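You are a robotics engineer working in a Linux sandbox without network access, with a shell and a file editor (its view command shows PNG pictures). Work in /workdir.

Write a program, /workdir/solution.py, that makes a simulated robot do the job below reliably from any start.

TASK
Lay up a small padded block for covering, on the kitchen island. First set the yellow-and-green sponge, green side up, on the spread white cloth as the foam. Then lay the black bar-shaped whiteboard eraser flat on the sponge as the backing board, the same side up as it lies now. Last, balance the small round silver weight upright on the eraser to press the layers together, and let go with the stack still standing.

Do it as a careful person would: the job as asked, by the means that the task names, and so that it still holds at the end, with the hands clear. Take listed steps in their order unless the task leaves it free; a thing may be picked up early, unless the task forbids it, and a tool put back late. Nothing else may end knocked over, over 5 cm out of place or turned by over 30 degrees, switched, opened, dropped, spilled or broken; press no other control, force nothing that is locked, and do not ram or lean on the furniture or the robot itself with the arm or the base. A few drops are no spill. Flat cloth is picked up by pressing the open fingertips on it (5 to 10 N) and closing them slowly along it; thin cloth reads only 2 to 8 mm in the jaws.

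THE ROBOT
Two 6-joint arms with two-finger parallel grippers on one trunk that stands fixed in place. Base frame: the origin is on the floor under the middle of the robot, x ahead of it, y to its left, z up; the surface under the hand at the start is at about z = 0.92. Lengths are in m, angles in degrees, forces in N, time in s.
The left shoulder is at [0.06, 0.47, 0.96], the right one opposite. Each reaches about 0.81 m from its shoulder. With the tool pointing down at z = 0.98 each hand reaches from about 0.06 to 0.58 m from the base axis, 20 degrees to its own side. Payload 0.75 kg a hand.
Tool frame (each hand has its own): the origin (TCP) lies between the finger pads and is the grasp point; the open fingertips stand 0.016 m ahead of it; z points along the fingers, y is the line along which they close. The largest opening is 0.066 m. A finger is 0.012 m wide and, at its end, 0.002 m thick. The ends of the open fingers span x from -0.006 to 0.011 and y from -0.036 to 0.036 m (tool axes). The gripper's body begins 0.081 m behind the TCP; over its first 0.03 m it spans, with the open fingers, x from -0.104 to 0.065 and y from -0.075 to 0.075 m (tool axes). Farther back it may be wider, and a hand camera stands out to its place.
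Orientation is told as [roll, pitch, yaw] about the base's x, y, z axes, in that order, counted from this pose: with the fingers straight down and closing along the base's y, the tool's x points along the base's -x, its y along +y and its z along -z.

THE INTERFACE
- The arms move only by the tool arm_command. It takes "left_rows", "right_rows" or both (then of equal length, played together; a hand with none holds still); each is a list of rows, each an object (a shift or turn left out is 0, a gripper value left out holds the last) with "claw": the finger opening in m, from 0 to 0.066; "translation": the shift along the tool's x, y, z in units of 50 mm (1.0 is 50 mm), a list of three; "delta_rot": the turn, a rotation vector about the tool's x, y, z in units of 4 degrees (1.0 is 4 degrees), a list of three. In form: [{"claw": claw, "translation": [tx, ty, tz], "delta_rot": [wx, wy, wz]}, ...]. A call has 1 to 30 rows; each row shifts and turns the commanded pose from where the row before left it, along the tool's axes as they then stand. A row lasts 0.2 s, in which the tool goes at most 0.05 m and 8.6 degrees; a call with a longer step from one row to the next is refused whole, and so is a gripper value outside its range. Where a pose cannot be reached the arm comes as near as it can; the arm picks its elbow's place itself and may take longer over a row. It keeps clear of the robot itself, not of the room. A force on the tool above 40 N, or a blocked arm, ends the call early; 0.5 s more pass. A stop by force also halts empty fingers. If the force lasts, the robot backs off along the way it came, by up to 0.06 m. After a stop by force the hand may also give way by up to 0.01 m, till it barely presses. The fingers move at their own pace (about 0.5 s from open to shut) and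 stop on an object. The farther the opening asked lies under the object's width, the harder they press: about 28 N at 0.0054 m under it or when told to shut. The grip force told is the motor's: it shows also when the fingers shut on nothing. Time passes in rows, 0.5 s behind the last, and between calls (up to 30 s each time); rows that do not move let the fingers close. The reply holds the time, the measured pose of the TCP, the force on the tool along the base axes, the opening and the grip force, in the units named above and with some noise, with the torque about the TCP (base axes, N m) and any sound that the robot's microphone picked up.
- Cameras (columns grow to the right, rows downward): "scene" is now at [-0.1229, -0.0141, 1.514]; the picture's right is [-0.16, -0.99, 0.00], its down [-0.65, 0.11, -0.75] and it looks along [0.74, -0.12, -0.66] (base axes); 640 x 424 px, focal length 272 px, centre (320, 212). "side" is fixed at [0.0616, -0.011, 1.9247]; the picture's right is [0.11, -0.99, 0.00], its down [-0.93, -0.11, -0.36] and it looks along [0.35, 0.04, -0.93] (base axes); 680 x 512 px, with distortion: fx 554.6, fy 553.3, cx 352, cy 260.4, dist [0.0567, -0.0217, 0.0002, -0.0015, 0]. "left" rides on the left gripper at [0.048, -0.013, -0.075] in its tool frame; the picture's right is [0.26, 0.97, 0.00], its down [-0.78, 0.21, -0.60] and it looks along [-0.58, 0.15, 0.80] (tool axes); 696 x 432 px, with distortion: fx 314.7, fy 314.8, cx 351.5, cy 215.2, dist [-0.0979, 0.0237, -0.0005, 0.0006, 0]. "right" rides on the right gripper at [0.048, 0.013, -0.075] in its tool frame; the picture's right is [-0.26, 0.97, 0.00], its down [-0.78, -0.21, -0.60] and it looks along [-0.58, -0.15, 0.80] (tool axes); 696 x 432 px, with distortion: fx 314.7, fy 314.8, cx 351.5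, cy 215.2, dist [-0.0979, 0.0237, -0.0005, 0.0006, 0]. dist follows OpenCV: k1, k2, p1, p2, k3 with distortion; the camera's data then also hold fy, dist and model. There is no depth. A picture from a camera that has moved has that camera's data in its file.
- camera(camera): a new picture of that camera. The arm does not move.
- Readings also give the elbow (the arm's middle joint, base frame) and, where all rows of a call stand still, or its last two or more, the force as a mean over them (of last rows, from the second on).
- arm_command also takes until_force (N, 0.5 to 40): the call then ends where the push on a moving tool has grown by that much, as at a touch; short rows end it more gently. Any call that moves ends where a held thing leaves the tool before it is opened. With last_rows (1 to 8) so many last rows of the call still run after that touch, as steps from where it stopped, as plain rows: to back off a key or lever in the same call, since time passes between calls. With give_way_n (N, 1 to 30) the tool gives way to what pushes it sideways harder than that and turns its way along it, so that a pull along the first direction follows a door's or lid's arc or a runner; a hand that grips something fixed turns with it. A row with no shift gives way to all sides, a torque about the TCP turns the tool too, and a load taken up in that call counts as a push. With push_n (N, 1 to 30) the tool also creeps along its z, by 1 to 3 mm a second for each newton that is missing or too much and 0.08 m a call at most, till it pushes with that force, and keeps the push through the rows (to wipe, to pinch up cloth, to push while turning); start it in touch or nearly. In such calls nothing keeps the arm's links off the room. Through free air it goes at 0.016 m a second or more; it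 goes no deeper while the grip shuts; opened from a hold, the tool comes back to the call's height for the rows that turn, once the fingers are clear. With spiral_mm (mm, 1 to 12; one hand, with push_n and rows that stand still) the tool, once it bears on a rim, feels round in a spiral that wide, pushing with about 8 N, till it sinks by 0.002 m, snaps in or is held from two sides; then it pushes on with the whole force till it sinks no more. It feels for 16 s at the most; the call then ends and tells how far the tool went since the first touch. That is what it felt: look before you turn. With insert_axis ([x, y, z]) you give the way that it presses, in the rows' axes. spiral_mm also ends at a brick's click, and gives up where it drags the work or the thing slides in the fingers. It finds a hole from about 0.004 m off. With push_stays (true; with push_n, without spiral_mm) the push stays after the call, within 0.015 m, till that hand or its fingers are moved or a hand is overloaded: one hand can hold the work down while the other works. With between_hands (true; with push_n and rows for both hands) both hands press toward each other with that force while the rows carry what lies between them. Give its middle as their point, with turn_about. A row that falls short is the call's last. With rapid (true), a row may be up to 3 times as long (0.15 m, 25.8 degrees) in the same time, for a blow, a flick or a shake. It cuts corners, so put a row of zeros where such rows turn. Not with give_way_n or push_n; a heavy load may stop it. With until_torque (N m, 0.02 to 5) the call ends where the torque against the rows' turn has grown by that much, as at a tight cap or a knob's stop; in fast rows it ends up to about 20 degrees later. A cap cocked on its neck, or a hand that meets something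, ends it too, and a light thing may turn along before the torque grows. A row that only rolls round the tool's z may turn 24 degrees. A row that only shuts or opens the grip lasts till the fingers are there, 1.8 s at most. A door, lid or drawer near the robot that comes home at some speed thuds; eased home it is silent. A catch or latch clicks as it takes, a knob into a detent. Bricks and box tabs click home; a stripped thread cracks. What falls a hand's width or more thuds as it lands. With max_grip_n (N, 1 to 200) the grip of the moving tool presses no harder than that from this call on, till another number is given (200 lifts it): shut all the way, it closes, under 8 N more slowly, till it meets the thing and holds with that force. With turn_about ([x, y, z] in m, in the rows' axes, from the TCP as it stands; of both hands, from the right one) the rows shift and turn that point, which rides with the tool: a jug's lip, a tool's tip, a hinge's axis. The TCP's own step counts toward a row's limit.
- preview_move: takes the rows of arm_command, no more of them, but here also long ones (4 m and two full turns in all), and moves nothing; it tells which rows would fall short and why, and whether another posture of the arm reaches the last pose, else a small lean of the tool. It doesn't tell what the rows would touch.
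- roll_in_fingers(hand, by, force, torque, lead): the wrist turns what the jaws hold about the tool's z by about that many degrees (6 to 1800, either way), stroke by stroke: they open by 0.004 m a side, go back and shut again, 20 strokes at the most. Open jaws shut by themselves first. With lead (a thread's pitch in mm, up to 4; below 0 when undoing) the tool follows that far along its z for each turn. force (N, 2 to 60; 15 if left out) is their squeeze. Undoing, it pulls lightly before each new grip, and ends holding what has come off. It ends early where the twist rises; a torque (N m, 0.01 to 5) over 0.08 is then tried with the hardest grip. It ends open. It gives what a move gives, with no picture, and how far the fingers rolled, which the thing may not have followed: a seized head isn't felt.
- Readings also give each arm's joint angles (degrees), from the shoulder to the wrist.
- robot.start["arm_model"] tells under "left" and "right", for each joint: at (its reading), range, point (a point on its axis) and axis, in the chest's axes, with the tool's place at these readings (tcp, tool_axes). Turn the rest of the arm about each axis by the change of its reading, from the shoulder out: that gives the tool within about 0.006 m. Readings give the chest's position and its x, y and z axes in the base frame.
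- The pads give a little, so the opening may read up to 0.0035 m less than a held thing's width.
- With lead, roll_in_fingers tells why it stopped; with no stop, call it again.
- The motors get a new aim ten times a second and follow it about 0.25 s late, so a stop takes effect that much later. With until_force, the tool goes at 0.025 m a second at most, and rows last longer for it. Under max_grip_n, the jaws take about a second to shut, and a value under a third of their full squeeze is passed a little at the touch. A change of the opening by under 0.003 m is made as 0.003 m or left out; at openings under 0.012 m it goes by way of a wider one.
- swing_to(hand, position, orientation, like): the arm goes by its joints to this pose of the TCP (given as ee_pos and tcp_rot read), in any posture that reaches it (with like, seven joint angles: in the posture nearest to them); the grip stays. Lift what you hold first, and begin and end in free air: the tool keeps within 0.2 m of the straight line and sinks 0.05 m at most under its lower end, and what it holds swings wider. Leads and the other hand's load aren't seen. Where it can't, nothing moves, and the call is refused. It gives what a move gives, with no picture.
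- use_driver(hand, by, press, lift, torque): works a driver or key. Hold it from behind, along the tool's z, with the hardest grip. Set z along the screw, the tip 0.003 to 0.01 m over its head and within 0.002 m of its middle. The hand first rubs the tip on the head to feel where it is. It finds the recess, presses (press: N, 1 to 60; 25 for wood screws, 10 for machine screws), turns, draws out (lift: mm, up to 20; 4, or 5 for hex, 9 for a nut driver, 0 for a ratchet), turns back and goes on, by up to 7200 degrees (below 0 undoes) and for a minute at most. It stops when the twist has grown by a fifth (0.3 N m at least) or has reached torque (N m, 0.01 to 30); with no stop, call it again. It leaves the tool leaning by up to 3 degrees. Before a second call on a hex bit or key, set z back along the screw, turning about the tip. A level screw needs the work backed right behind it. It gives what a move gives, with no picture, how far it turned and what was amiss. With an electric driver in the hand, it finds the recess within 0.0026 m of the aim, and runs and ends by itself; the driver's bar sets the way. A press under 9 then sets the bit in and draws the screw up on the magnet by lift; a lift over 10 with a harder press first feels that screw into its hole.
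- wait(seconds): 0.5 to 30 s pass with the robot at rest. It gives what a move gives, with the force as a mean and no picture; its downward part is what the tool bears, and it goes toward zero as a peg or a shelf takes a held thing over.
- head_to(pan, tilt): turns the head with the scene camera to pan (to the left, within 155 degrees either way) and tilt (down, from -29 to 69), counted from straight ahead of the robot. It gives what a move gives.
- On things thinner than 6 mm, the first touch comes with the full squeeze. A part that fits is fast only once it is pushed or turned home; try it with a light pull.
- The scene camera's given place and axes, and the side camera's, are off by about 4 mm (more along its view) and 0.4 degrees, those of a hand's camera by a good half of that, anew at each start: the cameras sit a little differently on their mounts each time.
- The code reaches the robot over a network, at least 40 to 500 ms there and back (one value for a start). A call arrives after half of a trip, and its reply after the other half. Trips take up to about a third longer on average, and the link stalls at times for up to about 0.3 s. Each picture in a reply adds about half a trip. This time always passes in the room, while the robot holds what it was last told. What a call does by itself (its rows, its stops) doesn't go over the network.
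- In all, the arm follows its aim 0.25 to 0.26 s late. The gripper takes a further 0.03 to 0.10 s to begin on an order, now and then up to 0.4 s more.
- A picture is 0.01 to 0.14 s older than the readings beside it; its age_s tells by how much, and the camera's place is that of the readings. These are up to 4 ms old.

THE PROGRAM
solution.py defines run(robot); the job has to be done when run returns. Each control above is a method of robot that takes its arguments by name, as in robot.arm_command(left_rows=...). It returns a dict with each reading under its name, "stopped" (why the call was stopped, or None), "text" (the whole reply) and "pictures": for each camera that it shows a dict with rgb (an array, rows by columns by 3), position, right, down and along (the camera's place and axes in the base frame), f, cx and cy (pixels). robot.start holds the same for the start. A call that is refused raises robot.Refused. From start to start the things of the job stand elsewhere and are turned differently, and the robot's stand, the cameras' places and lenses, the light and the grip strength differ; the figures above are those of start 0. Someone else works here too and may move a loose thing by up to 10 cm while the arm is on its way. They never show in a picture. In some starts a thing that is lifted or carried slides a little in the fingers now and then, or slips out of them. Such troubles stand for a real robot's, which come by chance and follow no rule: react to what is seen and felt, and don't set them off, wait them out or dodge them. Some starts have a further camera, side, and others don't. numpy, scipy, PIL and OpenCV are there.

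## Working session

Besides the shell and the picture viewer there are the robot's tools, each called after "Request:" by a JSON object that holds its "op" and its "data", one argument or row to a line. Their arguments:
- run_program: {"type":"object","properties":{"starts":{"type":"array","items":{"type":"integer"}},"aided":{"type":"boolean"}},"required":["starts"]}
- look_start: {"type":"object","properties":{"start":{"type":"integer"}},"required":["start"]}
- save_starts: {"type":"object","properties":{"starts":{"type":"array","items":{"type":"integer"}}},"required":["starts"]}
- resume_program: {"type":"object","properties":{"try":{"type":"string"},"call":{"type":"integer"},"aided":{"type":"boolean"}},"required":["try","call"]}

Start 0 reads:
clock: 0.0
left_ee_pos: [0.3964, 0.4705, 1.1005]
left_tcp_rot: [-0.1, 0.5, -0.1]
left_wrist_force: [-0.8, -0.5, 0.1]
left_moment: [0.03, 0.03, 0.02]
left_finger_gap: 0.0659
left_gripper_force: 0.1
left_joint angles: [-0.1, -3.6, 0.0, 86.5, 0.1, 97.7, -0.2]
left_elbow: [0.101, 0.4701, 1.263]
right_ee_pos: [0.3724, -0.3954, 1.1045]
right_tcp_rot: [-0.1, 0.4, -0.3]
right_wrist_force: [-0.1, 0.7, 0.1]
right_moment: [-0.02, 0.0, -0.01]
right_finger_gap: 0.0659
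right_gripper_force: 0.2
right_joint angles: [13.4, -6.5, 0.0, 88.9, 0.0, 98.0, 13.7]
right_elbow: [0.0852, -0.4642, 1.265]
chest position: [-0.0, 0.0, 0.96]
chest axes: [[1.0, 0.0, 0.0], [0.0, 1.0, 0.0], [0.0, 0.0, 1.0]]
head pan, tilt: [-9.5, 41.0]
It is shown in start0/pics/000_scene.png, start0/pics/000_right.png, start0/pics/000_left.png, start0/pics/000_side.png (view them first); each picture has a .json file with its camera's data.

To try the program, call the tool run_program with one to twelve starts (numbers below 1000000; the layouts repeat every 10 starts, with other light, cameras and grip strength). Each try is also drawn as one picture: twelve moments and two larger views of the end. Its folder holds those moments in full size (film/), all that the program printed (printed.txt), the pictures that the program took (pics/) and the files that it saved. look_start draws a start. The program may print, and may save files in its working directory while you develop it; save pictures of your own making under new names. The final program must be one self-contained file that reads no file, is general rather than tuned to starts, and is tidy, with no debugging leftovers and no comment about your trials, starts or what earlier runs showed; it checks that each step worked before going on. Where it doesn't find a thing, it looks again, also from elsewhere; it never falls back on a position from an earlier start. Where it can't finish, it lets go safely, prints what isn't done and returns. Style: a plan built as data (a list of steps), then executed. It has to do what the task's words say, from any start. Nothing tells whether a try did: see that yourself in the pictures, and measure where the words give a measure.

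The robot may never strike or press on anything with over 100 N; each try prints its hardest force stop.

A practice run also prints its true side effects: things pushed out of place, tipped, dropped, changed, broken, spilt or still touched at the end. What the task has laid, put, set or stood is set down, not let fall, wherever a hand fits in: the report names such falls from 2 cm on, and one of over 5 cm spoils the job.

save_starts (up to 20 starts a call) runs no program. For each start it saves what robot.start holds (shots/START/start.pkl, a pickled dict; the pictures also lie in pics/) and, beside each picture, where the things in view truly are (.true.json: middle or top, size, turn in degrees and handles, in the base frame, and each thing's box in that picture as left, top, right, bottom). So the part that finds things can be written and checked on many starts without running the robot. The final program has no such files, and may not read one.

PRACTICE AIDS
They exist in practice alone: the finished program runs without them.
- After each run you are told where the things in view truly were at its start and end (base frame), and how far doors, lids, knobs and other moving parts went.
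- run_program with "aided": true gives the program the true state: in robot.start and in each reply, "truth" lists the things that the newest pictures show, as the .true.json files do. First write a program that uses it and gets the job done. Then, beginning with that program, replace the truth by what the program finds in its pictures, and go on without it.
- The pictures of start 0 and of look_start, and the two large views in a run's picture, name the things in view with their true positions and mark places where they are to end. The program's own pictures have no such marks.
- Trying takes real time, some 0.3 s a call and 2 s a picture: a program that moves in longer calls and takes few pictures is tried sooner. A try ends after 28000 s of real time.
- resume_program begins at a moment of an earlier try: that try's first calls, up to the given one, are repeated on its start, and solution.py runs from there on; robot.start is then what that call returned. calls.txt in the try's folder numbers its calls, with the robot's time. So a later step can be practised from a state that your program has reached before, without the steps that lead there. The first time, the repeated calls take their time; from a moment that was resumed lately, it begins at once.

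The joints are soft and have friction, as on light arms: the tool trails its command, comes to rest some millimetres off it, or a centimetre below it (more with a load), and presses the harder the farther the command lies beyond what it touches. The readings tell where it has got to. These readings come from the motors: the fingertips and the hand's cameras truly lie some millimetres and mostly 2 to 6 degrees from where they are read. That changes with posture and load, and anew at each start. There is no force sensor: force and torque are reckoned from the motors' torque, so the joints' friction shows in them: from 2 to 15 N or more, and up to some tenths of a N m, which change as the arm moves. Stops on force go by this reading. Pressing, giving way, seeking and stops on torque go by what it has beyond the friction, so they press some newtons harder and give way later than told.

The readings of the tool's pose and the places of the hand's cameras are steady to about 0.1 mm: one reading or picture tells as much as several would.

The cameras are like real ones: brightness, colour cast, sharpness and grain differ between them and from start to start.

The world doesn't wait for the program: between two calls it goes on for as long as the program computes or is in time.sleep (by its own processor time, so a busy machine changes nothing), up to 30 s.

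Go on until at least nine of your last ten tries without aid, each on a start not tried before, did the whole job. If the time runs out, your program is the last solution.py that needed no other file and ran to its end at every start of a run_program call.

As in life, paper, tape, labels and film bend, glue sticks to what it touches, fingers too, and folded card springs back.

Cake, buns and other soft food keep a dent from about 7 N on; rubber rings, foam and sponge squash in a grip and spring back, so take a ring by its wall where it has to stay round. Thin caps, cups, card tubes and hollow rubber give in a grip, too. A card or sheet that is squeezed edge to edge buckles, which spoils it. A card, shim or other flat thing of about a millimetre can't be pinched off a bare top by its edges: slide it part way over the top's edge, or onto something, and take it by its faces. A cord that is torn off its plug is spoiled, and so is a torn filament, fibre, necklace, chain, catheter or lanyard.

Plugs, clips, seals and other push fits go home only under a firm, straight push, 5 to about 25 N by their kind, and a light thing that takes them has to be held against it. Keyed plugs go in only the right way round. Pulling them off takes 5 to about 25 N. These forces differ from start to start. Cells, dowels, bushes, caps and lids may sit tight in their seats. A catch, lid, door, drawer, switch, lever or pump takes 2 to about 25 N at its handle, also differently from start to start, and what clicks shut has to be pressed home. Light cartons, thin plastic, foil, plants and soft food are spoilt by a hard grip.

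```bash
cd /workdir; ls -laR . | head -50; cat start0/pics/*.json; python3 -c "import sys; print(sys.version)"; nproc; free -g; pip list 2>/dev/null
```

```text
.:
total 16
drwxr-xr-x  4 agent agent 4096 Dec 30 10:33 .
drwxr-xr-x 22 root  root  4096 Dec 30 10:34 ..
drwxr-xr-x  2 agent agent 4096 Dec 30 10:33 pics
drwxr-xr-x  3 agent agent 4096 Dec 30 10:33 start0

./pics:
total 8
drwxr-xr-x 2 agent agent 4096 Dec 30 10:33 .
drwxr-xr-x 4 agent agent 4096 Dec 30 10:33 ..

./start0:
total 12
drwxr-xr-x 3 agent agent 4096 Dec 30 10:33 .
drwxr-xr-x 4 agent agent 4096 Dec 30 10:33 ..
drwxr-xr-x 2 agent agent 4096 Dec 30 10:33 pics

./start0/pics:
total 1816
drwxr-xr-x 2 agent agent   4096 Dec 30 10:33 .
drwxr-xr-x 3 agent agent   4096 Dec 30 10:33 ..
-rw-r--r-- 1 agent agent    276 Jan  1  1970 000_left.json
-rw-r--r-- 1 agent agent 344941 Jan  1  1970 000_left.png
-rw-r--r-- 1 agent agent    280 Jan  1  1970 000_right.json
-rw-r--r-- 1 agent agent 422912 Jan  1  1970 000_right.png
-rw-r--r-- 1 agent agent    200 Jan  1  1970 000_scene.json
-rw-r--r-- 1 agent agent 501403 Jan  1  1970 000_scene.png
-rw-r--r-- 1 agent agent    275 Jan  1  1970 000_side.json
-rw-r--r-- 1 agent agent 556682 Jan  1  1970 000_side.png
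{"position": [0.3506, 0.4577, 1.1764], "right": [-0.2541, 0.9672, 0.001], "down": [0.7821, 0.2048, 0.5885], "along": [0.5689, 0.1502, -0.8085], "f": 314.7, "cx": 351.5, "cy": 215.2, "fy": 314.8, "dist": [-0.0979, 0.0237, -0.0005, 0.0006, 0], "model": "radial", "age_s": 0.064}{"position": [0.3259, -0.3825, 1.1799], "right": [0.2618, 0.9652, -0.0047], "down": [0.7791, -0.2084, 0.5913], "along": [0.5697, -0.1585, -0.8064], "f": 314.7, "cx": 351.5, "cy": 215.2, "fy": 314.8, "dist": [-0.0979, 0.0237, -0.0005, 0.0006, 0], "model": "radial", "age_s": 0.067}{"position": [-0.1229, -0.0141, 1.514], "right": [-0.1647, -0.9863, 0.0], "down": [-0.6476, 0.1082, -0.7542], "along": [0.7439, -0.1243, -0.6566], "f": 272.1, "cx": 320.0, "cy": 212.0, "age_s": 0.067}{"position": [0.0616, -0.011, 1.9247], "right": [0.1136, -0.9935, 0.0], "down": [-0.928, -0.1061, -0.3572], "along": [0.3549, 0.0406, -0.934], "f": 554.6, "cx": 352.0, "cy": 260.4, "fy": 553.3, "dist": [0.0567, -0.0217, 0.0002, -0.0015, 0], "model": "radial", "age_s": 0.088}3.13.15 (main, Aug  5 2026, 12:25:43) [GCC 15.3.0]
2
               total        used        free      shared  buff/cache   available
Mem:               3           0           3           0           0           3
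Swap:              0           0           0
```

View /workdir/start0/pics/000_scene.png

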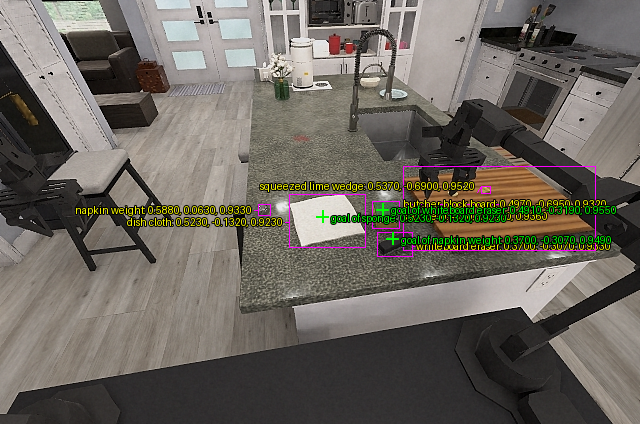

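View /workdir/start0/pics/000_right.png

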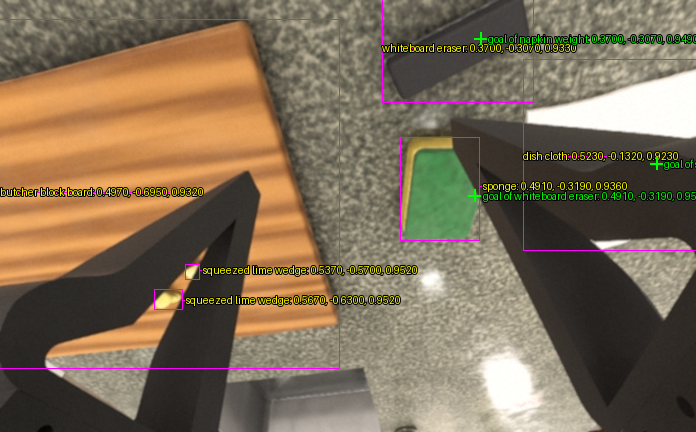

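View /workdir/start0/pics/000_left.png

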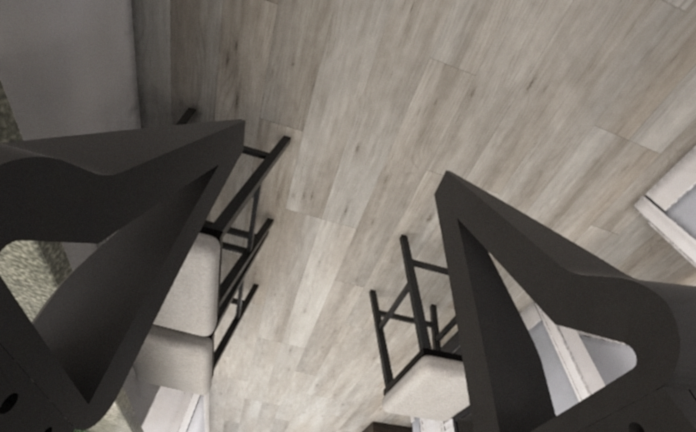

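View /workdir/start0/pics/000_side.png

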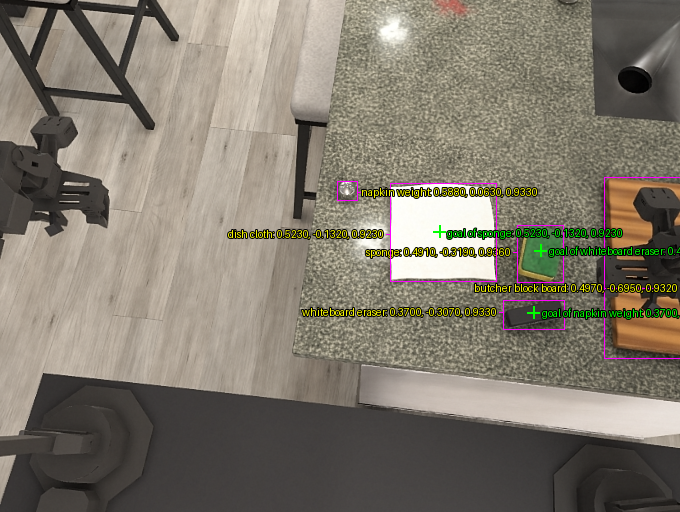

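Request:
{"op": "save_starts", "data": {
  "starts": [0,1,2,3,4,5,6,7,8,9,10,11,12,13,14,15,16,17,18,19]
}}

```text
shots/0: start.pkl, pics/000_scene.true.json, pics/000_right.true.json, pics/000_left.true.json, pics/000_side.true.json
shots/1: start.pkl, pics/000_scene.true.json, pics/000_right.true.json, pics/000_left.true.json, pics/000_side.true.json
shots/2: start.pkl, pics/000_scene.true.json, pics/000_right.true.json, pics/000_left.true.json, pics/000_side.true.json
shots/3: start.pkl, pics/000_scene.true.json, pics/000_right.true.json, pics/000_left.true.json, pics/000_side.true.json
shots/4: start.pkl, pics/000_scene.true.json, pics/000_right.true.json, pics/000_left.true.json, pics/000_side.true.json
shots/5: start.pkl, pics/000_scene.true.json, pics/000_right.true.json, pics/000_left.true.json, pics/000_side.true.json
shots/6: start.pkl, pics/000_scene.true.json, pics/000_right.true.json, pics/000_left.true.json, pics/000_side.true.json
shots/7: start.pkl, pics/000_scene.true.json, pics/000_right.true.json, pics/000_left.true.json, pics/000_side.true.json
shots/8: start.pkl, pics/000_scene.true.json, pics/000_right.true.json, pics/000_left.true.json, pics/000_side.true.json
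shots/9: start.pkl, pics/000_scene.true.json, pics/000_right.true.json, pics/000_left.true.json, pics/000_side.true.json
shots/10: start.pkl, pics/000_scene.true.json, pics/000_right.true.json, pics/000_left.true.json, pics/000_side.true.json
shots/11: start.pkl, pics/000_scene.true.json, pics/000_right.true.json, pics/000_left.true.json, pics/000_side.true.json
shots/12: start.pkl, pics/000_scene.true.json, pics/000_right.true.json, pics/000_left.true.json, pics/000_side.true.json
shots/13: start.pkl, pics/000_scene.true.json, pics/000_right.true.json, pics/000_left.true.json, pics/000_side.true.json
shots/14: start.pkl, pics/000_scene.true.json, pics/000_right.true.json, pics/000_left.true.json, pics/000_side.true.json
shots/15: start.pkl, pics/000_scene.true.json, pics/000_right.true.json, pics/000_left.true.json, pics/000_side.true.json
shots/16: start.pkl, pics/000_scene.true.json, pics/000_right.true.json, pics/000_left.true.json, pics/000_side.true.json
shots/17: start.pkl, pics/000_scene.true.json, pics/000_right.true.json, pics/000_left.true.json, pics/000_side.true.json
shots/18: start.pkl, pics/000_scene.true.json, pics/000_right.true.json, pics/000_left.true.json, pics/000_side.true.json
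shots/19: start.pkl, pics/000_scene.true.json, pics/000_right.true.json, pics/000_left.true.json, pics/000_side.true.json
```

```bash
cd /workdir; ls -R shots/0 shots/1; cat shots/0/pics/000_scene.true.json; echo; python3 -c "
import pickle
d=pickle.load(open('shots/0/start.pkl','rb'))
for k,v in d.items():
    if k=='pictures':
        for c,p in v.items():
            print(c,{a:(b if a!='rgb' else b.shape) for a,b in p.items()})
    else: print(k,repr(v))
"; python3 -c "
import numpy, scipy, cv2, PIL; print(numpy.__version__, scipy.__version__, cv2.__version__, PIL.__version__)"; python3 -c "import matplotlib"
```

```text
shots/0:
pics
start.pkl

shots/0/pics:
000_left.json
000_left.png
000_left.true.json
000_right.json
000_right.png
000_right.true.json
000_scene.json
000_scene.png
000_scene.true.json
000_side.json
000_side.png
000_side.true.json

shots/1:
pics
start.pkl

shots/1/pics:
000_left.json
000_left.png
000_left.true.json
000_right.json
000_right.png
000_right.true.json
000_scene.json
000_scene.png
000_scene.true.json
000_side.json
000_side.png
000_side.true.json
{"time_s": 0.0, "things": [{"name": "sponge", "centre": [0.491, -0.319, 0.936], "corners": [[0.54, -0.297, 0.937], [0.452, -0.282, 0.949], [0.442, -0.341, 0.923], [0.53, -0.356, 0.923]], "top_z": 0.952, "box": [372, 201, 399, 228]}, {"name": "dish cloth", "centre": [0.523, -0.132, 0.923], "corners": [[0.629, -0.218, 0.923], [0.607, -0.022, 0.923], [0.41, -0.043, 0.924], [0.431, -0.239, 0.923]], "top_z": 0.925, "own_corners": [[0.41, -0.043, 0.924], [0.431, -0.239, 0.923], [0.629, -0.218, 0.923], [0.607, -0.022, 0.923]], "lies_open": 1.0, "box": [289, 194, 365, 247]}, {"name": "whiteboard eraser", "centre": [0.37, -0.307, 0.933], "size": [0.1, 0.03, 0.026], "yaw": -72.0, "tilt": 0, "foot_top_z": [0.92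, 0.946], "box": [377, 232, 412, 256]}, {"name": "napkin weight", "centre": [0.588, 0.063, 0.933], "size": [0.04, 0.04, 0.027], "yaw": -139.0, "tilt": 0, "foot_top_z": [0.92, 0.947], "box": [258, 204, 270, 215]}, {"name": "squeezed lime wedge", "centre": [0.537, -0.57, 0.952], "size": [0.033, 0.026, 0.016], "yaw": -90.0, "tilt": 0, "foot_top_z": [0.944, 0.96]}, {"name": "squeezed lime wedge", "centre": [0.567, -0.63, 0.952], "size": [0.033, 0.026, 0.016], "yaw": -40.0, "tilt": 0, "foot_top_z": [0.944, 0.96]}, {"name": "butcher block board", "centre": [0.497, -0.695, 0.932], "size": [0.49, 0.34, 0.024], "yaw": -90.0, "tilt": 0, "foot_top_z": [0.92, 0.944], "box": [403, 166, 595, 250]}, {"name": "squeezed lime wedge", "centre": [0.537, -0.69, 0.952], "size": [0.033, 0.026, 0.016], "yaw": 10.0, "tilt": 0, "foot_top_z": [0.944, 0.96], "box": [481, 186, 490, 193]}]}
stopped None
text 'clock: 0.0\nleft_ee_pos: [0.3964, 0.4705, 1.1005]\nleft_tcp_rot: [-0.1, 0.5, -0.1]\nleft_wrist_force: [-0.8, -0.5, 0.1]\nleft_moment: [0.03, 0.03, 0.02]\nleft_finger_gap: 0.0659\nleft_gripper_force: 0.1\nleft_joint angles: [-0.1, -3.6, 0.0, 86.5, 0.1, 97.7, -0.2]\nleft_elbow: [0.101, 0.4701, 1.263]\nright_ee_pos: [0.3724, -0.3954, 1.1045]\nright_tcp_rot: [-0.1, 0.4, -0.3]\nright_wrist_force: [-0.1, 0.7, 0.1]\nright_moment: [-0.02, 0.0, -0.01]\nright_finger_gap: 0.0659\nright_gripper_force: 0.2\nright_joint angles: [13.4, -6.5, 0.0, 88.9, 0.0, 98.0, 13.7]\nright_elbow: [0.0852, -0.4642, 1.265]\nchest position: [-0.0, 0.0, 0.96]\nchest axes: [[1.0, 0.0, 0.0], [0.0, 1.0, 0.0], [0.0, 0.0, 1.0]]\nhead pan, tilt: [-9.5, 41.0]'
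clock 0.0
left_ee_pos [0.3964, 0.4705, 1.1005]
left_tcp_rot [-0.1, 0.5, -0.1]
left_wrist_force [-0.8, -0.5, 0.1]
left_moment [0.03, 0.03, 0.02]
left_finger_gap 0.0659
left_gripper_force 0.1
left_joint angles [-0.1, -3.6, 0.0, 86.5, 0.1, 97.7, -0.2]
left_elbow [0.101, 0.4701, 1.263]
right_ee_pos [0.3724, -0.3954, 1.1045]
right_tcp_rot [-0.1, 0.4, -0.3]
right_wrist_force [-0.1, 0.7, 0.1]
right_moment [-0.02, 0.0, -0.01]
right_finger_gap 0.0659
right_gripper_force 0.2
right_joint angles [13.4, -6.5, 0.0, 88.9, 0.0, 98.0, 13.7]
right_elbow [0.0852, -0.4642, 1.265]
chest position [-0.0, 0.0, 0.96]
chest axes [[1.0, 0.0, 0.0], [0.0, 1.0, 0.0], [0.0, 0.0, 1.0]]
head pan, tilt [-9.5, 41.0]
scene {'position': array([-0.1229, -0.0141,  1.514 ]), 'right': array([-0.1647, -0.9863,  0.    ]), 'down': array([-0.6476,  0.1082, -0.7542]), 'along': array([ 0.7439, -0.1243, -0.6566]), 'f': 272.1, 'cx': 320.0, 'cy': 212.0, 'age_s': 0.067, 'rgb': (424, 640, 3)}
right {'position': array([ 0.3259, -0.3825,  1.1799]), 'right': array([ 0.2618,  0.9652, -0.0047]), 'down': array([ 0.7791, -0.2084,  0.5913]), 'along': array([ 0.5697, -0.1585, -0.8064]), 'f': 314.7, 'cx': 351.5, 'cy': 215.2, 'fy': 314.8, 'dist': array([-0.0979,  0.0237, -0.0005,  0.0006,  0.    ]), 'model': 'radial', 'age_s': 0.067, 'rgb': (432, 696, 3)}
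left {'position': array([0.3506, 0.4577, 1.1764]), 'right': array([-0.2541,  0.9672,  0.001 ]), 'down': array([0.7821, 0.2048, 0.5885]), 'along': array([ 0.5689,  0.1502, -0.8085]), 'f': 314.7, 'cx': 351.5, 'cy': 215.2, 'fy': 314.8, 'dist': array([-0.0979,  0.0237, -0.0005,  0.0006,  0.    ]), 'model': 'radial', 'age_s': 0.064, 'rgb': (432, 696, 3)}
side {'position': array([ 0.0616, -0.011 ,  1.9247]), 'right': array([ 0.1136, -0.9935,  0.    ]), 'down': array([-0.928 , -0.1061, -0.3572]), 'along': array([ 0.3549,  0.0406, -0.934 ]), 'f': 554.6, 'cx': 352.0, 'cy': 260.4, 'fy': 553.3, 'dist': array([ 0.0567, -0.0217,  0.0002, -0.0015,  0.    ]), 'model': 'radial', 'age_s': 0.088, 'rgb': (512, 680, 3)}
arm_model {'left': {'at': [-0.09, -3.58, 0.0, 86.47, 0.07, 97.69, -0.21], 'range': [[-175.0, 175.0], [-104.0, 70.0], [0.0, 0.0], [2.0, 178.0], [-175.0, 175.0], [-105.0, 126.0], [-175.0, 175.0]], 'point': [[0.06, 0.47, -0.0481], [0.06, 0.47, 0.0], [0.06, 0.47, 0.0], [0.1007, 0.4701, 0.3031], [0.2991, 0.4704, 0.3279], [0.3984, 0.4705, 0.3403], [0.3973, 0.4704, 0.2355]], 'axis': [[0.0, 0.0, -1.0], [-0.0016, 1.0, 0.0], [0.0, 0.0, 0.0], [-0.0016, 1.0, 0.0], [-0.9923, -0.0016, -0.1238], [-0.0014, 1.0, -0.0012], [0.0101, 0.0013, 0.9999]], 'slides': [False, False, False, False, False, False, False], 'tcp': [0.3964, 0.4703, 0.1405], 'tool_axes': [[-1.0, 0.0014, 0.0093], [0.0014, 1.0, -0.0013], [-0.0093, -0.0013, -1.0]]}, 'right': {'at': [13.44, -6.49, 0.0, 88.95, -0.03, 98.0, 13.71], 'range': [[-175.0, 175.0], [-104.0, 70.0], [0.0, 0.0], [2.0, 178.0], [-175.0, 175.0], [-105.0, 126.0], [-175.0, 175.0]], 'point': [[0.06, -0.47, -0.048], [0.06, -0.47, 0.0], [0.06, -0.47, 0.0], [0.0846, -0.4641, 0.3048], [0.2774, -0.418, 0.3311], [0.3738, -0.395, 0.3442], [0.373, -0.3953, 0.2395]], 'axis':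 [[0.0, 0.0, 1.0], [-0.2324, 0.9726, 0.0], [0.0, 0.0, 0.0], [-0.2324, 0.9726, 0.0], [0.9642, 0.2304, 0.1313], [-0.2324, 0.9726, -0.0005], [-0.0077, -0.0023, -1.0]], 'slides': [False, False, False, False, False, False, False], 'tcp': [0.3724, -0.3955, 0.1445], 'tool_axes': [[-1.0, 0.0055, 0.0069], [0.0055, 1.0, -0.0024], [-0.0069, -0.0023, -1.0]]}}
2.3.5 1.16.1 4.12.0 12.3.0Traceback (most recent call last):
  File "<string>", line 1, in <module>
    import matplotlib
ModuleNotFoundError: No module named 'matplotlib'
```

```bash
cd /workdir; cat > dump.py <<'E'
import pickle, json, glob, numpy as np, sys
for s in range(20):
    d=pickle.load(open(f'shots/{s}/start.pkl','rb'))
    th={}
    for f in glob.glob(f'shots/{s}/pics/*.true.json'):
        for t in json.load(open(f))['things']:
            th[t['name']]=t
    print('---',s, list(d['pictures']), d['head pan, tilt'], 'L',d['left_ee_pos'],'R',d['right_ee_pos'], d['right_tcp_rot'], d['pictures']['scene']['position'], d['pictures']['scene']['f'], d['pictures']['right']['f'], d['pictures']['scene']['rgb'].shape,d['pictures']['right']['rgb'].shape, d['chest position'])
    for n,t in th.items():
        if 'lime' in n: continue
        c=t.get('corners')
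        ex=''
        if c:
            c=np.array(c); ex=f"sides {np.linalg.norm((c[1]-c[0])[:2]):.3f} {np.linalg.norm((c[2]-c[1])[:2]):.3f} yaw {np.degrees(np.arctan2(*(c[1]-c[0])[1::-1])):.0f} top {t['top_z']}"
        print('   ',n,t['centre'],t.get('size',''),t.get('yaw',''),t.get('foot_top_z',''),ex)
E
python3 dump.py
python3 - <<'E'
from PIL import Image
for k in range(2):
    W=Image.new('RGB',(640*3,424*2))
    for i in range(5):
        W.paste(Image.open(f'/workdir/shots/{k*5+i}/pics/000_scene.png'),((i%3)*640,(i//3)*424))
    W.paste(Image.open(f'/workdir/shots/{k*5+10}/pics/000_scene.png'),(1280,424))
    W.save(f'/workdir/pics/m{k}.png')
E
```

```text
--- 0 ['scene', 'right', 'left', 'side'] [-9.5, 41.0] L [0.3964, 0.4705, 1.1005] R [0.3724, -0.3954, 1.1045] [-0.1, 0.4, -0.3] [-0.1229 -0.0141  1.514 ] 272.1 314.7 (424, 640, 3) (432, 696, 3) [-0.0, 0.0, 0.96]
    sponge [0.491, -0.319, 0.936]    sides 0.089 0.060 yaw 170 top 0.952
    dish cloth [0.523, -0.132, 0.923]    sides 0.197 0.198 yaw 96 top 0.925
    whiteboard eraser [0.37, -0.307, 0.933] [0.1, 0.03, 0.026] -72.0 [0.92, 0.946] 
    napkin weight [0.588, 0.063, 0.933] [0.04, 0.04, 0.027] -139.0 [0.92, 0.947] 
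    butcher block board [0.497, -0.695, 0.932] [0.49, 0.34, 0.024] -90.0 [0.92, 0.944] 
--- 1 ['scene', 'right', 'left', 'side'] [-6.5, 43.5] L [0.2902, 0.2042, 1.1408] R [0.2848, -0.0564, 1.1016] [-0.7, 0.4, 0.1] [-0.1242 -0.0095  1.5103] 287.3 314.7 (424, 640, 3) (432, 696, 3) [0.0, -0.0, 0.96]
    sponge [0.493, -0.069, 0.936]    sides 0.060 0.090 yaw 119 top 0.952
    dish cloth [0.573, 0.168, 0.923]    sides 0.197 0.198 yaw 96 top 0.925
    whiteboard eraser [0.366, 0.072, 0.933] [0.1, 0.03, 0.026] -163.0 [0.92, 0.946] 
    napkin weight [0.412, 0.244, 0.933] [0.04, 0.04, 0.027] 11.0 [0.92, 0.947] 
    butcher block board [0.437, -0.395, 0.932] [0.49, 0.34, 0.024] -90.0 [0.92, 0.944] 
--- 2 ['scene', 'right', 'left', 'side'] [-18.4, 47.6] L [0.281, 0.0721, 1.1019] R [0.2679, -0.2324, 1.1721] [-0.5, 0.2, 0.1] [-0.131  -0.0252  1.5046] 330.7 314.7 (424, 640, 3) (432, 696, 3) [0.0001, 0.0001, 0.96]
    sponge [0.692, -0.238, 0.936]    sides 0.060 0.090 yaw 157 top 0.952
    dish cloth [0.523, -0.082, 0.923]    sides 0.197 0.198 yaw 96 top 0.925
    whiteboard eraser [0.41, -0.315, 0.933] [0.1, 0.03, 0.026] -113.0 [0.92, 0.946] 
    napkin weight [0.685, 0.109, 0.933] [0.04, 0.04, 0.027] -160.0 [0.92, 0.947] 
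--- 3 ['scene', 'right', 'left', 'side'] [-7.2, 38.4] L [0.3974, 0.4707, 1.1304] R [0.1892, -0.7059, 1.128] [1.3, 0.8, 0.0] [-0.1206 -0.011   1.518 ] 324.1 314.7 (424, 640, 3) (432, 696, 3) [0.0001, 0.0, 0.96]
    sponge [0.629, -0.312, 0.936]    sides 0.090 0.060 yaw 160 top 0.952
    dish cloth [0.523, -0.082, 0.923]    sides 0.197 0.198 yaw 96 top 0.925
    whiteboard eraser [0.503, -0.324, 0.933] [0.1, 0.03, 0.026] -147.0 [0.92, 0.946] 
    napkin weight [0.526, 0.094, 0.933] [0.04, 0.04, 0.027] -55.0 [0.92, 0.947] 
--- 4 ['scene', 'right', 'left', 'side'] [-12.5, 44.9] L [0.2828, 0.0666, 1.1018] R [0.2618, -0.7725, 1.098] [1.1, 0.8, 0.0] [-0.1267 -0.0177  1.5083] 315.6 314.7 (424, 640, 3) (432, 696, 3) [0.0, 0.0002, 0.9598]
    sponge [0.645, -0.267, 0.936]    sides 0.090 0.059 yaw 91 top 0.952
    dish cloth [0.523, -0.082, 0.923]    sides 0.197 0.198 yaw 96 top 0.925
    whiteboard eraser [0.514, -0.249, 0.933] [0.1, 0.03, 0.026] 118.0 [0.92, 0.946] 
    napkin weight [0.669, 0.148, 0.933] [0.04, 0.04, 0.027] 73.0 [0.92, 0.947] 
    butcher block board [0.593, -0.645, 0.932] [0.49, 0.34, 0.024] -90.0 [0.92, 0.944] 
--- 5 ['scene', 'right', 'left', 'side'] [11.8, 51.9] L [0.2776, 0.0862, 1.1026] R [0.3266, -0.7198, 1.0896] [1.3, 1.5, -0.1] [-0.1327  0.0157  1.4987] 272.8 314.7 (424, 640, 3) (432, 696, 3) [0.0001, 0.0001, 0.9599]
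    sponge [0.486, -0.102, 0.936]    sides 0.090 0.060 yaw 104 top 0.952
    dish cloth [0.523, 0.118, 0.923]    sides 0.197 0.198 yaw 96 top 0.925
    whiteboard eraser [0.334, -0.087, 0.933] [0.1, 0.03, 0.026] -107.0 [0.92, 0.946] 
    napkin weight [0.373, 0.166, 0.933] [0.04, 0.04, 0.027] -56.0 [0.92, 0.947] 
    butcher block board [0.402, -0.445, 0.932] [0.49, 0.34, 0.024] -90.0 [0.92, 0.944] 
--- 6 ['scene', 'right', 'left', 'side'] [-8.7, 41.2] L [0.2895, 0.0301, 1.1013] R [0.3642, -0.3488, 1.1353] [-0.3, 0.5, 0.1] [-0.1228 -0.0128  1.5138] 259.3 314.7 (424, 640, 3) (432, 696, 3) [0.0001, -0.0001, 0.9599]
    sponge [0.604, -0.29, 0.936]    sides 0.061 0.090 yaw 136 top 0.952
    dish cloth [0.523, -0.082, 0.923]    sides 0.197 0.198 yaw 96 top 0.925
    whiteboard eraser [0.303, -0.203, 0.933] [0.1, 0.03, 0.026] 148.0 [0.92, 0.946] 
    napkin weight [0.621, 0.067, 0.933] [0.04, 0.04, 0.027] 21.0 [0.92, 0.947] 
    butcher block board [0.511, -0.645, 0.932] [0.49, 0.34, 0.024] -90.0 [0.92, 0.944] 
--- 7 ['scene', 'right', 'left', 'side'] [-9.1, 43.0] L [0.2859, 0.05, 1.1025] R [0.2998, -0.292, 1.1047] [-0.3, 0.4, 0.1] [-0.1243 -0.0132  1.511 ] 292.3 314.7 (424, 640, 3) (432, 696, 3) [0.0, 0.0002, 0.96]
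    sponge [0.496, -0.306, 0.936]    sides 0.060 0.090 yaw 108 top 0.952
    dish cloth [0.523, -0.082, 0.923]    sides 0.197 0.198 yaw 96 top 0.925
    whiteboard eraser [0.337, -0.159, 0.933] [0.1, 0.03, 0.026] 25.0 [0.92, 0.946] 
    napkin weight [0.47, 0.133, 0.933] [0.04, 0.04, 0.027] -18.0 [0.92, 0.947] 
    butcher block board [0.424, -0.645, 0.932] [0.49, 0.34, 0.024] -90.0 [0.92, 0.944] 
--- 8 ['scene', 'right', 'left', 'side'] [-17.5, 49.0] L [0.3971, 0.4706, 1.131] R [0.3382, -0.3598, 1.1347] [-0.2, 0.5, 0.1] [-0.1319 -0.0236  1.5026] 246.4 314.7 (424, 640, 3) (432, 696, 3) [-0.0001, -0.0001, 0.96]
    sponge [0.659, -0.318, 0.936]    sides 0.089 0.060 yaw 102 top 0.952
    dish cloth [0.523, -0.082, 0.923]    sides 0.197 0.198 yaw 96 top 0.925
    whiteboard eraser [0.36, -0.333, 0.933] [0.1, 0.03, 0.026] 86.0 [0.92, 0.946] 
    napkin weight [0.538, 0.102, 0.933] [0.04, 0.04, 0.027] -80.0 [0.92, 0.947] 
--- 9 ['scene', 'right', 'left', 'side'] [13.4, 45.3] L [0.2941, 0.1981, 1.1487] R [0.2793, -0.0791, 1.1025] [-0.7, 0.3, 0.0] [-0.1273  0.019   1.5077] 277.8 314.7 (424, 640, 3) (432, 696, 3) [-0.0001, -0.0001, 0.9599]
    sponge [0.46, -0.014, 0.936]    sides 0.089 0.059 yaw 110 top 0.952
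    dish cloth [0.573, 0.168, 0.923]    sides 0.197 0.198 yaw 96 top 0.925
    whiteboard eraser [0.333, -0.071, 0.933] [0.1, 0.03, 0.026] 121.0 [0.92, 0.946] 
    napkin weight [0.392, 0.202, 0.933] [0.04, 0.04, 0.027] -61.0 [0.92, 0.947] 
    butcher block board [0.441, -0.395, 0.932] [0.49, 0.34, 0.024] -90.0 [0.92, 0.944] 
--- 10 ['scene', 'right', 'left', 'side'] [4.6, 53.2] L [0.3965, 0.4703, 1.1006] R [0.2949, -0.2972, 1.1046] [-0.4, 0.4, -0.2] [-0.1325  0.0061  1.497 ] 243.7 314.7 (424, 640, 3) (432, 696, 3) [0.0001, 0.0, 0.9599]
    sponge [0.491, -0.319, 0.936]    sides 0.089 0.060 yaw 170 top 0.952
    dish cloth [0.523, -0.132, 0.923]    sides 0.197 0.198 yaw 96 top 0.925
    whiteboard eraser [0.37, -0.307, 0.933] [0.1, 0.03, 0.026] -72.0 [0.92, 0.946] 
    napkin weight [0.588, 0.063, 0.933] [0.04, 0.04, 0.027] -139.0 [0.92, 0.947] 
--- 11 ['scene', 'right', 'left', 'side'] [8.3, 50.0] L [0.2951, 0.1966, 1.1039] R [0.3613, -0.6769, 1.0923] [1.1, 1.7, -0.1] [-0.13    0.0113  1.5012] 316.2 314.7 (424, 640, 3) (432, 696, 3) [-0.0001, -0.0001, 0.9599]
    sponge [0.493, -0.069, 0.936]    sides 0.060 0.090 yaw 119 top 0.952
    dish cloth [0.573, 0.168, 0.923]    sides 0.197 0.198 yaw 96 top 0.925
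    whiteboard eraser [0.366, 0.072, 0.933] [0.1, 0.03, 0.026] -163.0 [0.92, 0.946] 
    napkin weight [0.412, 0.244, 0.933] [0.04, 0.04, 0.027] 11.0 [0.92, 0.947] 
    butcher block board [0.437, -0.395, 0.932] [0.49, 0.34, 0.024] -90.0 [0.92, 0.944] 
--- 12 ['scene', 'right', 'left', 'side'] [-17.1, 50.2] L [0.2887, 0.0279, 1.1013] R [0.2807, -0.2167, 1.157] [-0.5, 0.4, 0.0] [-0.1328 -0.0227  1.5008] 241.4 314.7 (424, 640, 3) (432, 696, 3) [0.0001, 0.0002, 0.96]
    sponge [0.692, -0.238, 0.936]    sides 0.059 0.090 yaw 158 top 0.952
    dish cloth [0.523, -0.082, 0.923]    sides 0.197 0.198 yaw 96 top 0.925
    whiteboard eraser [0.41, -0.315, 0.933] [0.1, 0.03, 0.026] -113.0 [0.92, 0.946] 
    napkin weight [0.685, 0.109, 0.933] [0.04, 0.04, 0.027] -160.0 [0.92, 0.947] 
--- 13 ['scene', 'right', 'left', 'side'] [-15.0, 43.6] L [0.3007, 0.4706, 1.1508] R [0.1897, -0.7061, 1.1474] [1.4, 0.8, 0.0] [-0.1265 -0.0216  1.5101] 260.3 314.7 (424, 640, 3) (432, 696, 3) [0.0001, 0.0001, 0.9601]
    sponge [0.629, -0.312, 0.936]    sides 0.090 0.060 yaw 160 top 0.952
    dish cloth [0.523, -0.082, 0.923]    sides 0.197 0.198 yaw 96 top 0.925
    whiteboard eraser [0.503, -0.324, 0.933] [0.1, 0.03, 0.026] -147.0 [0.92, 0.946] 
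    napkin weight [0.526, 0.094, 0.933] [0.04, 0.04, 0.027] -55.0 [0.92, 0.947] 
--- 14 ['scene', 'right', 'left', 'side'] [-18.0, 32.5] L [0.2866, 0.0481, 1.1017] R [0.2682, -0.2317, 1.1708] [-0.4, 0.1, 0.1] [-0.121 -0.028  1.527] 257.3 314.7 (424, 640, 3) (432, 696, 3) [0.0002, 0.0002, 0.9597]
    sponge [0.645, -0.267, 0.936]    sides 0.090 0.059 yaw 91 top 0.952
    dish cloth [0.523, -0.082, 0.923]    sides 0.197 0.198 yaw 96 top 0.925
    whiteboard eraser [0.514, -0.249, 0.933] [0.1, 0.03, 0.026] 118.0 [0.92, 0.946] 
    napkin weight [0.669, 0.148, 0.933] [0.04, 0.04, 0.027] 73.0 [0.92, 0.947] 
--- 15 ['scene', 'right', 'left', 'side'] [12.2, 55.6] L [0.2738, 0.0978, 1.1288] R [0.3266, -0.7198, 1.0891] [1.3, 1.5, -0.1] [-0.1365  0.0153  1.4937] 279.1 314.7 (424, 640, 3) (432, 696, 3) [0.0001, -0.0, 0.9599]
    sponge [0.486, -0.102, 0.936]    sides 0.090 0.060 yaw 104 top 0.952
    dish cloth [0.523, 0.118, 0.923]    sides 0.197 0.198 yaw 96 top 0.925
    whiteboard eraser [0.334, -0.087, 0.933] [0.1, 0.03, 0.026] -107.0 [0.92, 0.946] 
    napkin weight [0.373, 0.166, 0.933] [0.04, 0.04, 0.027] -56.0 [0.92, 0.947] 
    butcher block board [0.402, -0.445, 0.932] [0.49, 0.34, 0.024] -90.0 [0.92, 0.944] 
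--- 16 ['scene', 'right', 'left', 'side'] [2.8, 45.1] L [0.3966, 0.4696, 1.0989] R [0.349, -0.2769, 1.1039] [-0.4, 0.5, 0.0] [-0.125  0.004  1.508] 250.7 314.7 (424, 640, 3) (432, 696, 3) [-0.0001, 0.0002, 0.9601]
    sponge [0.604, -0.29, 0.936]    sides 0.061 0.090 yaw 136 top 0.952
    dish cloth [0.523, -0.082, 0.923]    sides 0.197 0.198 yaw 96 top 0.925
    whiteboard eraser [0.303, -0.203, 0.933] [0.1, 0.03, 0.026] 148.0 [0.92, 0.946] 
    napkin weight [0.621, 0.067, 0.933] [0.04, 0.04, 0.027] 21.0 [0.92, 0.947] 
    butcher block board [0.511, -0.645, 0.932] [0.49, 0.34, 0.024] -90.0 [0.92, 0.944] 
--- 17 ['scene', 'right', 'left', 'side'] [0.0, 53.1] L [0.2865, 0.0482, 1.1025] R [0.3416, -0.2419, 1.1038] [-0.4, 0.4, 0.1] [-1.323e-01 -1.000e-04  1.497e+00] 243.4 314.7 (424, 640, 3) (432, 696, 3) [0.0001, -0.0001, 0.96]
    sponge [0.496, -0.306, 0.936]    sides 0.060 0.090 yaw 108 top 0.952
    dish cloth [0.523, -0.082, 0.923]    sides 0.197 0.198 yaw 96 top 0.925
    whiteboard eraser [0.337, -0.159, 0.933] [0.1, 0.03, 0.026] 25.0 [0.92, 0.946] 
    napkin weight [0.47, 0.133, 0.933] [0.04, 0.04, 0.027] -18.0 [0.92, 0.947] 
--- 18 ['scene', 'right', 'left', 'side'] [-17.2, 40.2] L [0.2884, 0.04, 1.1019] R [0.1866, -0.7076, 1.1604] [1.2, 0.7, 0.0] [-0.125  -0.0254  1.5152] 255.5 314.7 (424, 640, 3) (432, 696, 3) [0.0, 0.0001, 0.9599]
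    sponge [0.659, -0.318, 0.936]    sides 0.089 0.060 yaw 102 top 0.952
    dish cloth [0.523, -0.082, 0.923]    sides 0.197 0.198 yaw 96 top 0.925
    whiteboard eraser [0.36, -0.333, 0.933] [0.1, 0.03, 0.026] 86.0 [0.92, 0.946] 
    napkin weight [0.538, 0.102, 0.933] [0.04, 0.04, 0.027] -80.0 [0.92, 0.947] 
--- 19 ['scene', 'right', 'left', 'side'] [18.0, 46.6] L [0.2971, 0.1934, 1.1034] R [0.2731, -0.0992, 1.1028] [-0.6, 0.3, 0.0] [-0.1301  0.025   1.5059] 272.8 314.7 (424, 640, 3) (432, 696, 3) [0.0001, -0.0, 0.96]
    sponge [0.46, -0.014, 0.936]    sides 0.089 0.059 yaw 110 top 0.952
    dish cloth [0.573, 0.168, 0.923]    sides 0.197 0.198 yaw 96 top 0.925
    whiteboard eraser [0.333, -0.071, 0.933] [0.1, 0.03, 0.026] 121.0 [0.92, 0.946] 
    napkin weight [0.392, 0.202, 0.933] [0.04, 0.04, 0.027] -61.0 [0.92, 0.947] 
    butcher block board [0.441, -0.395, 0.932] [0.49, 0.34, 0.024] -90.0 [0.92, 0.944] 
```

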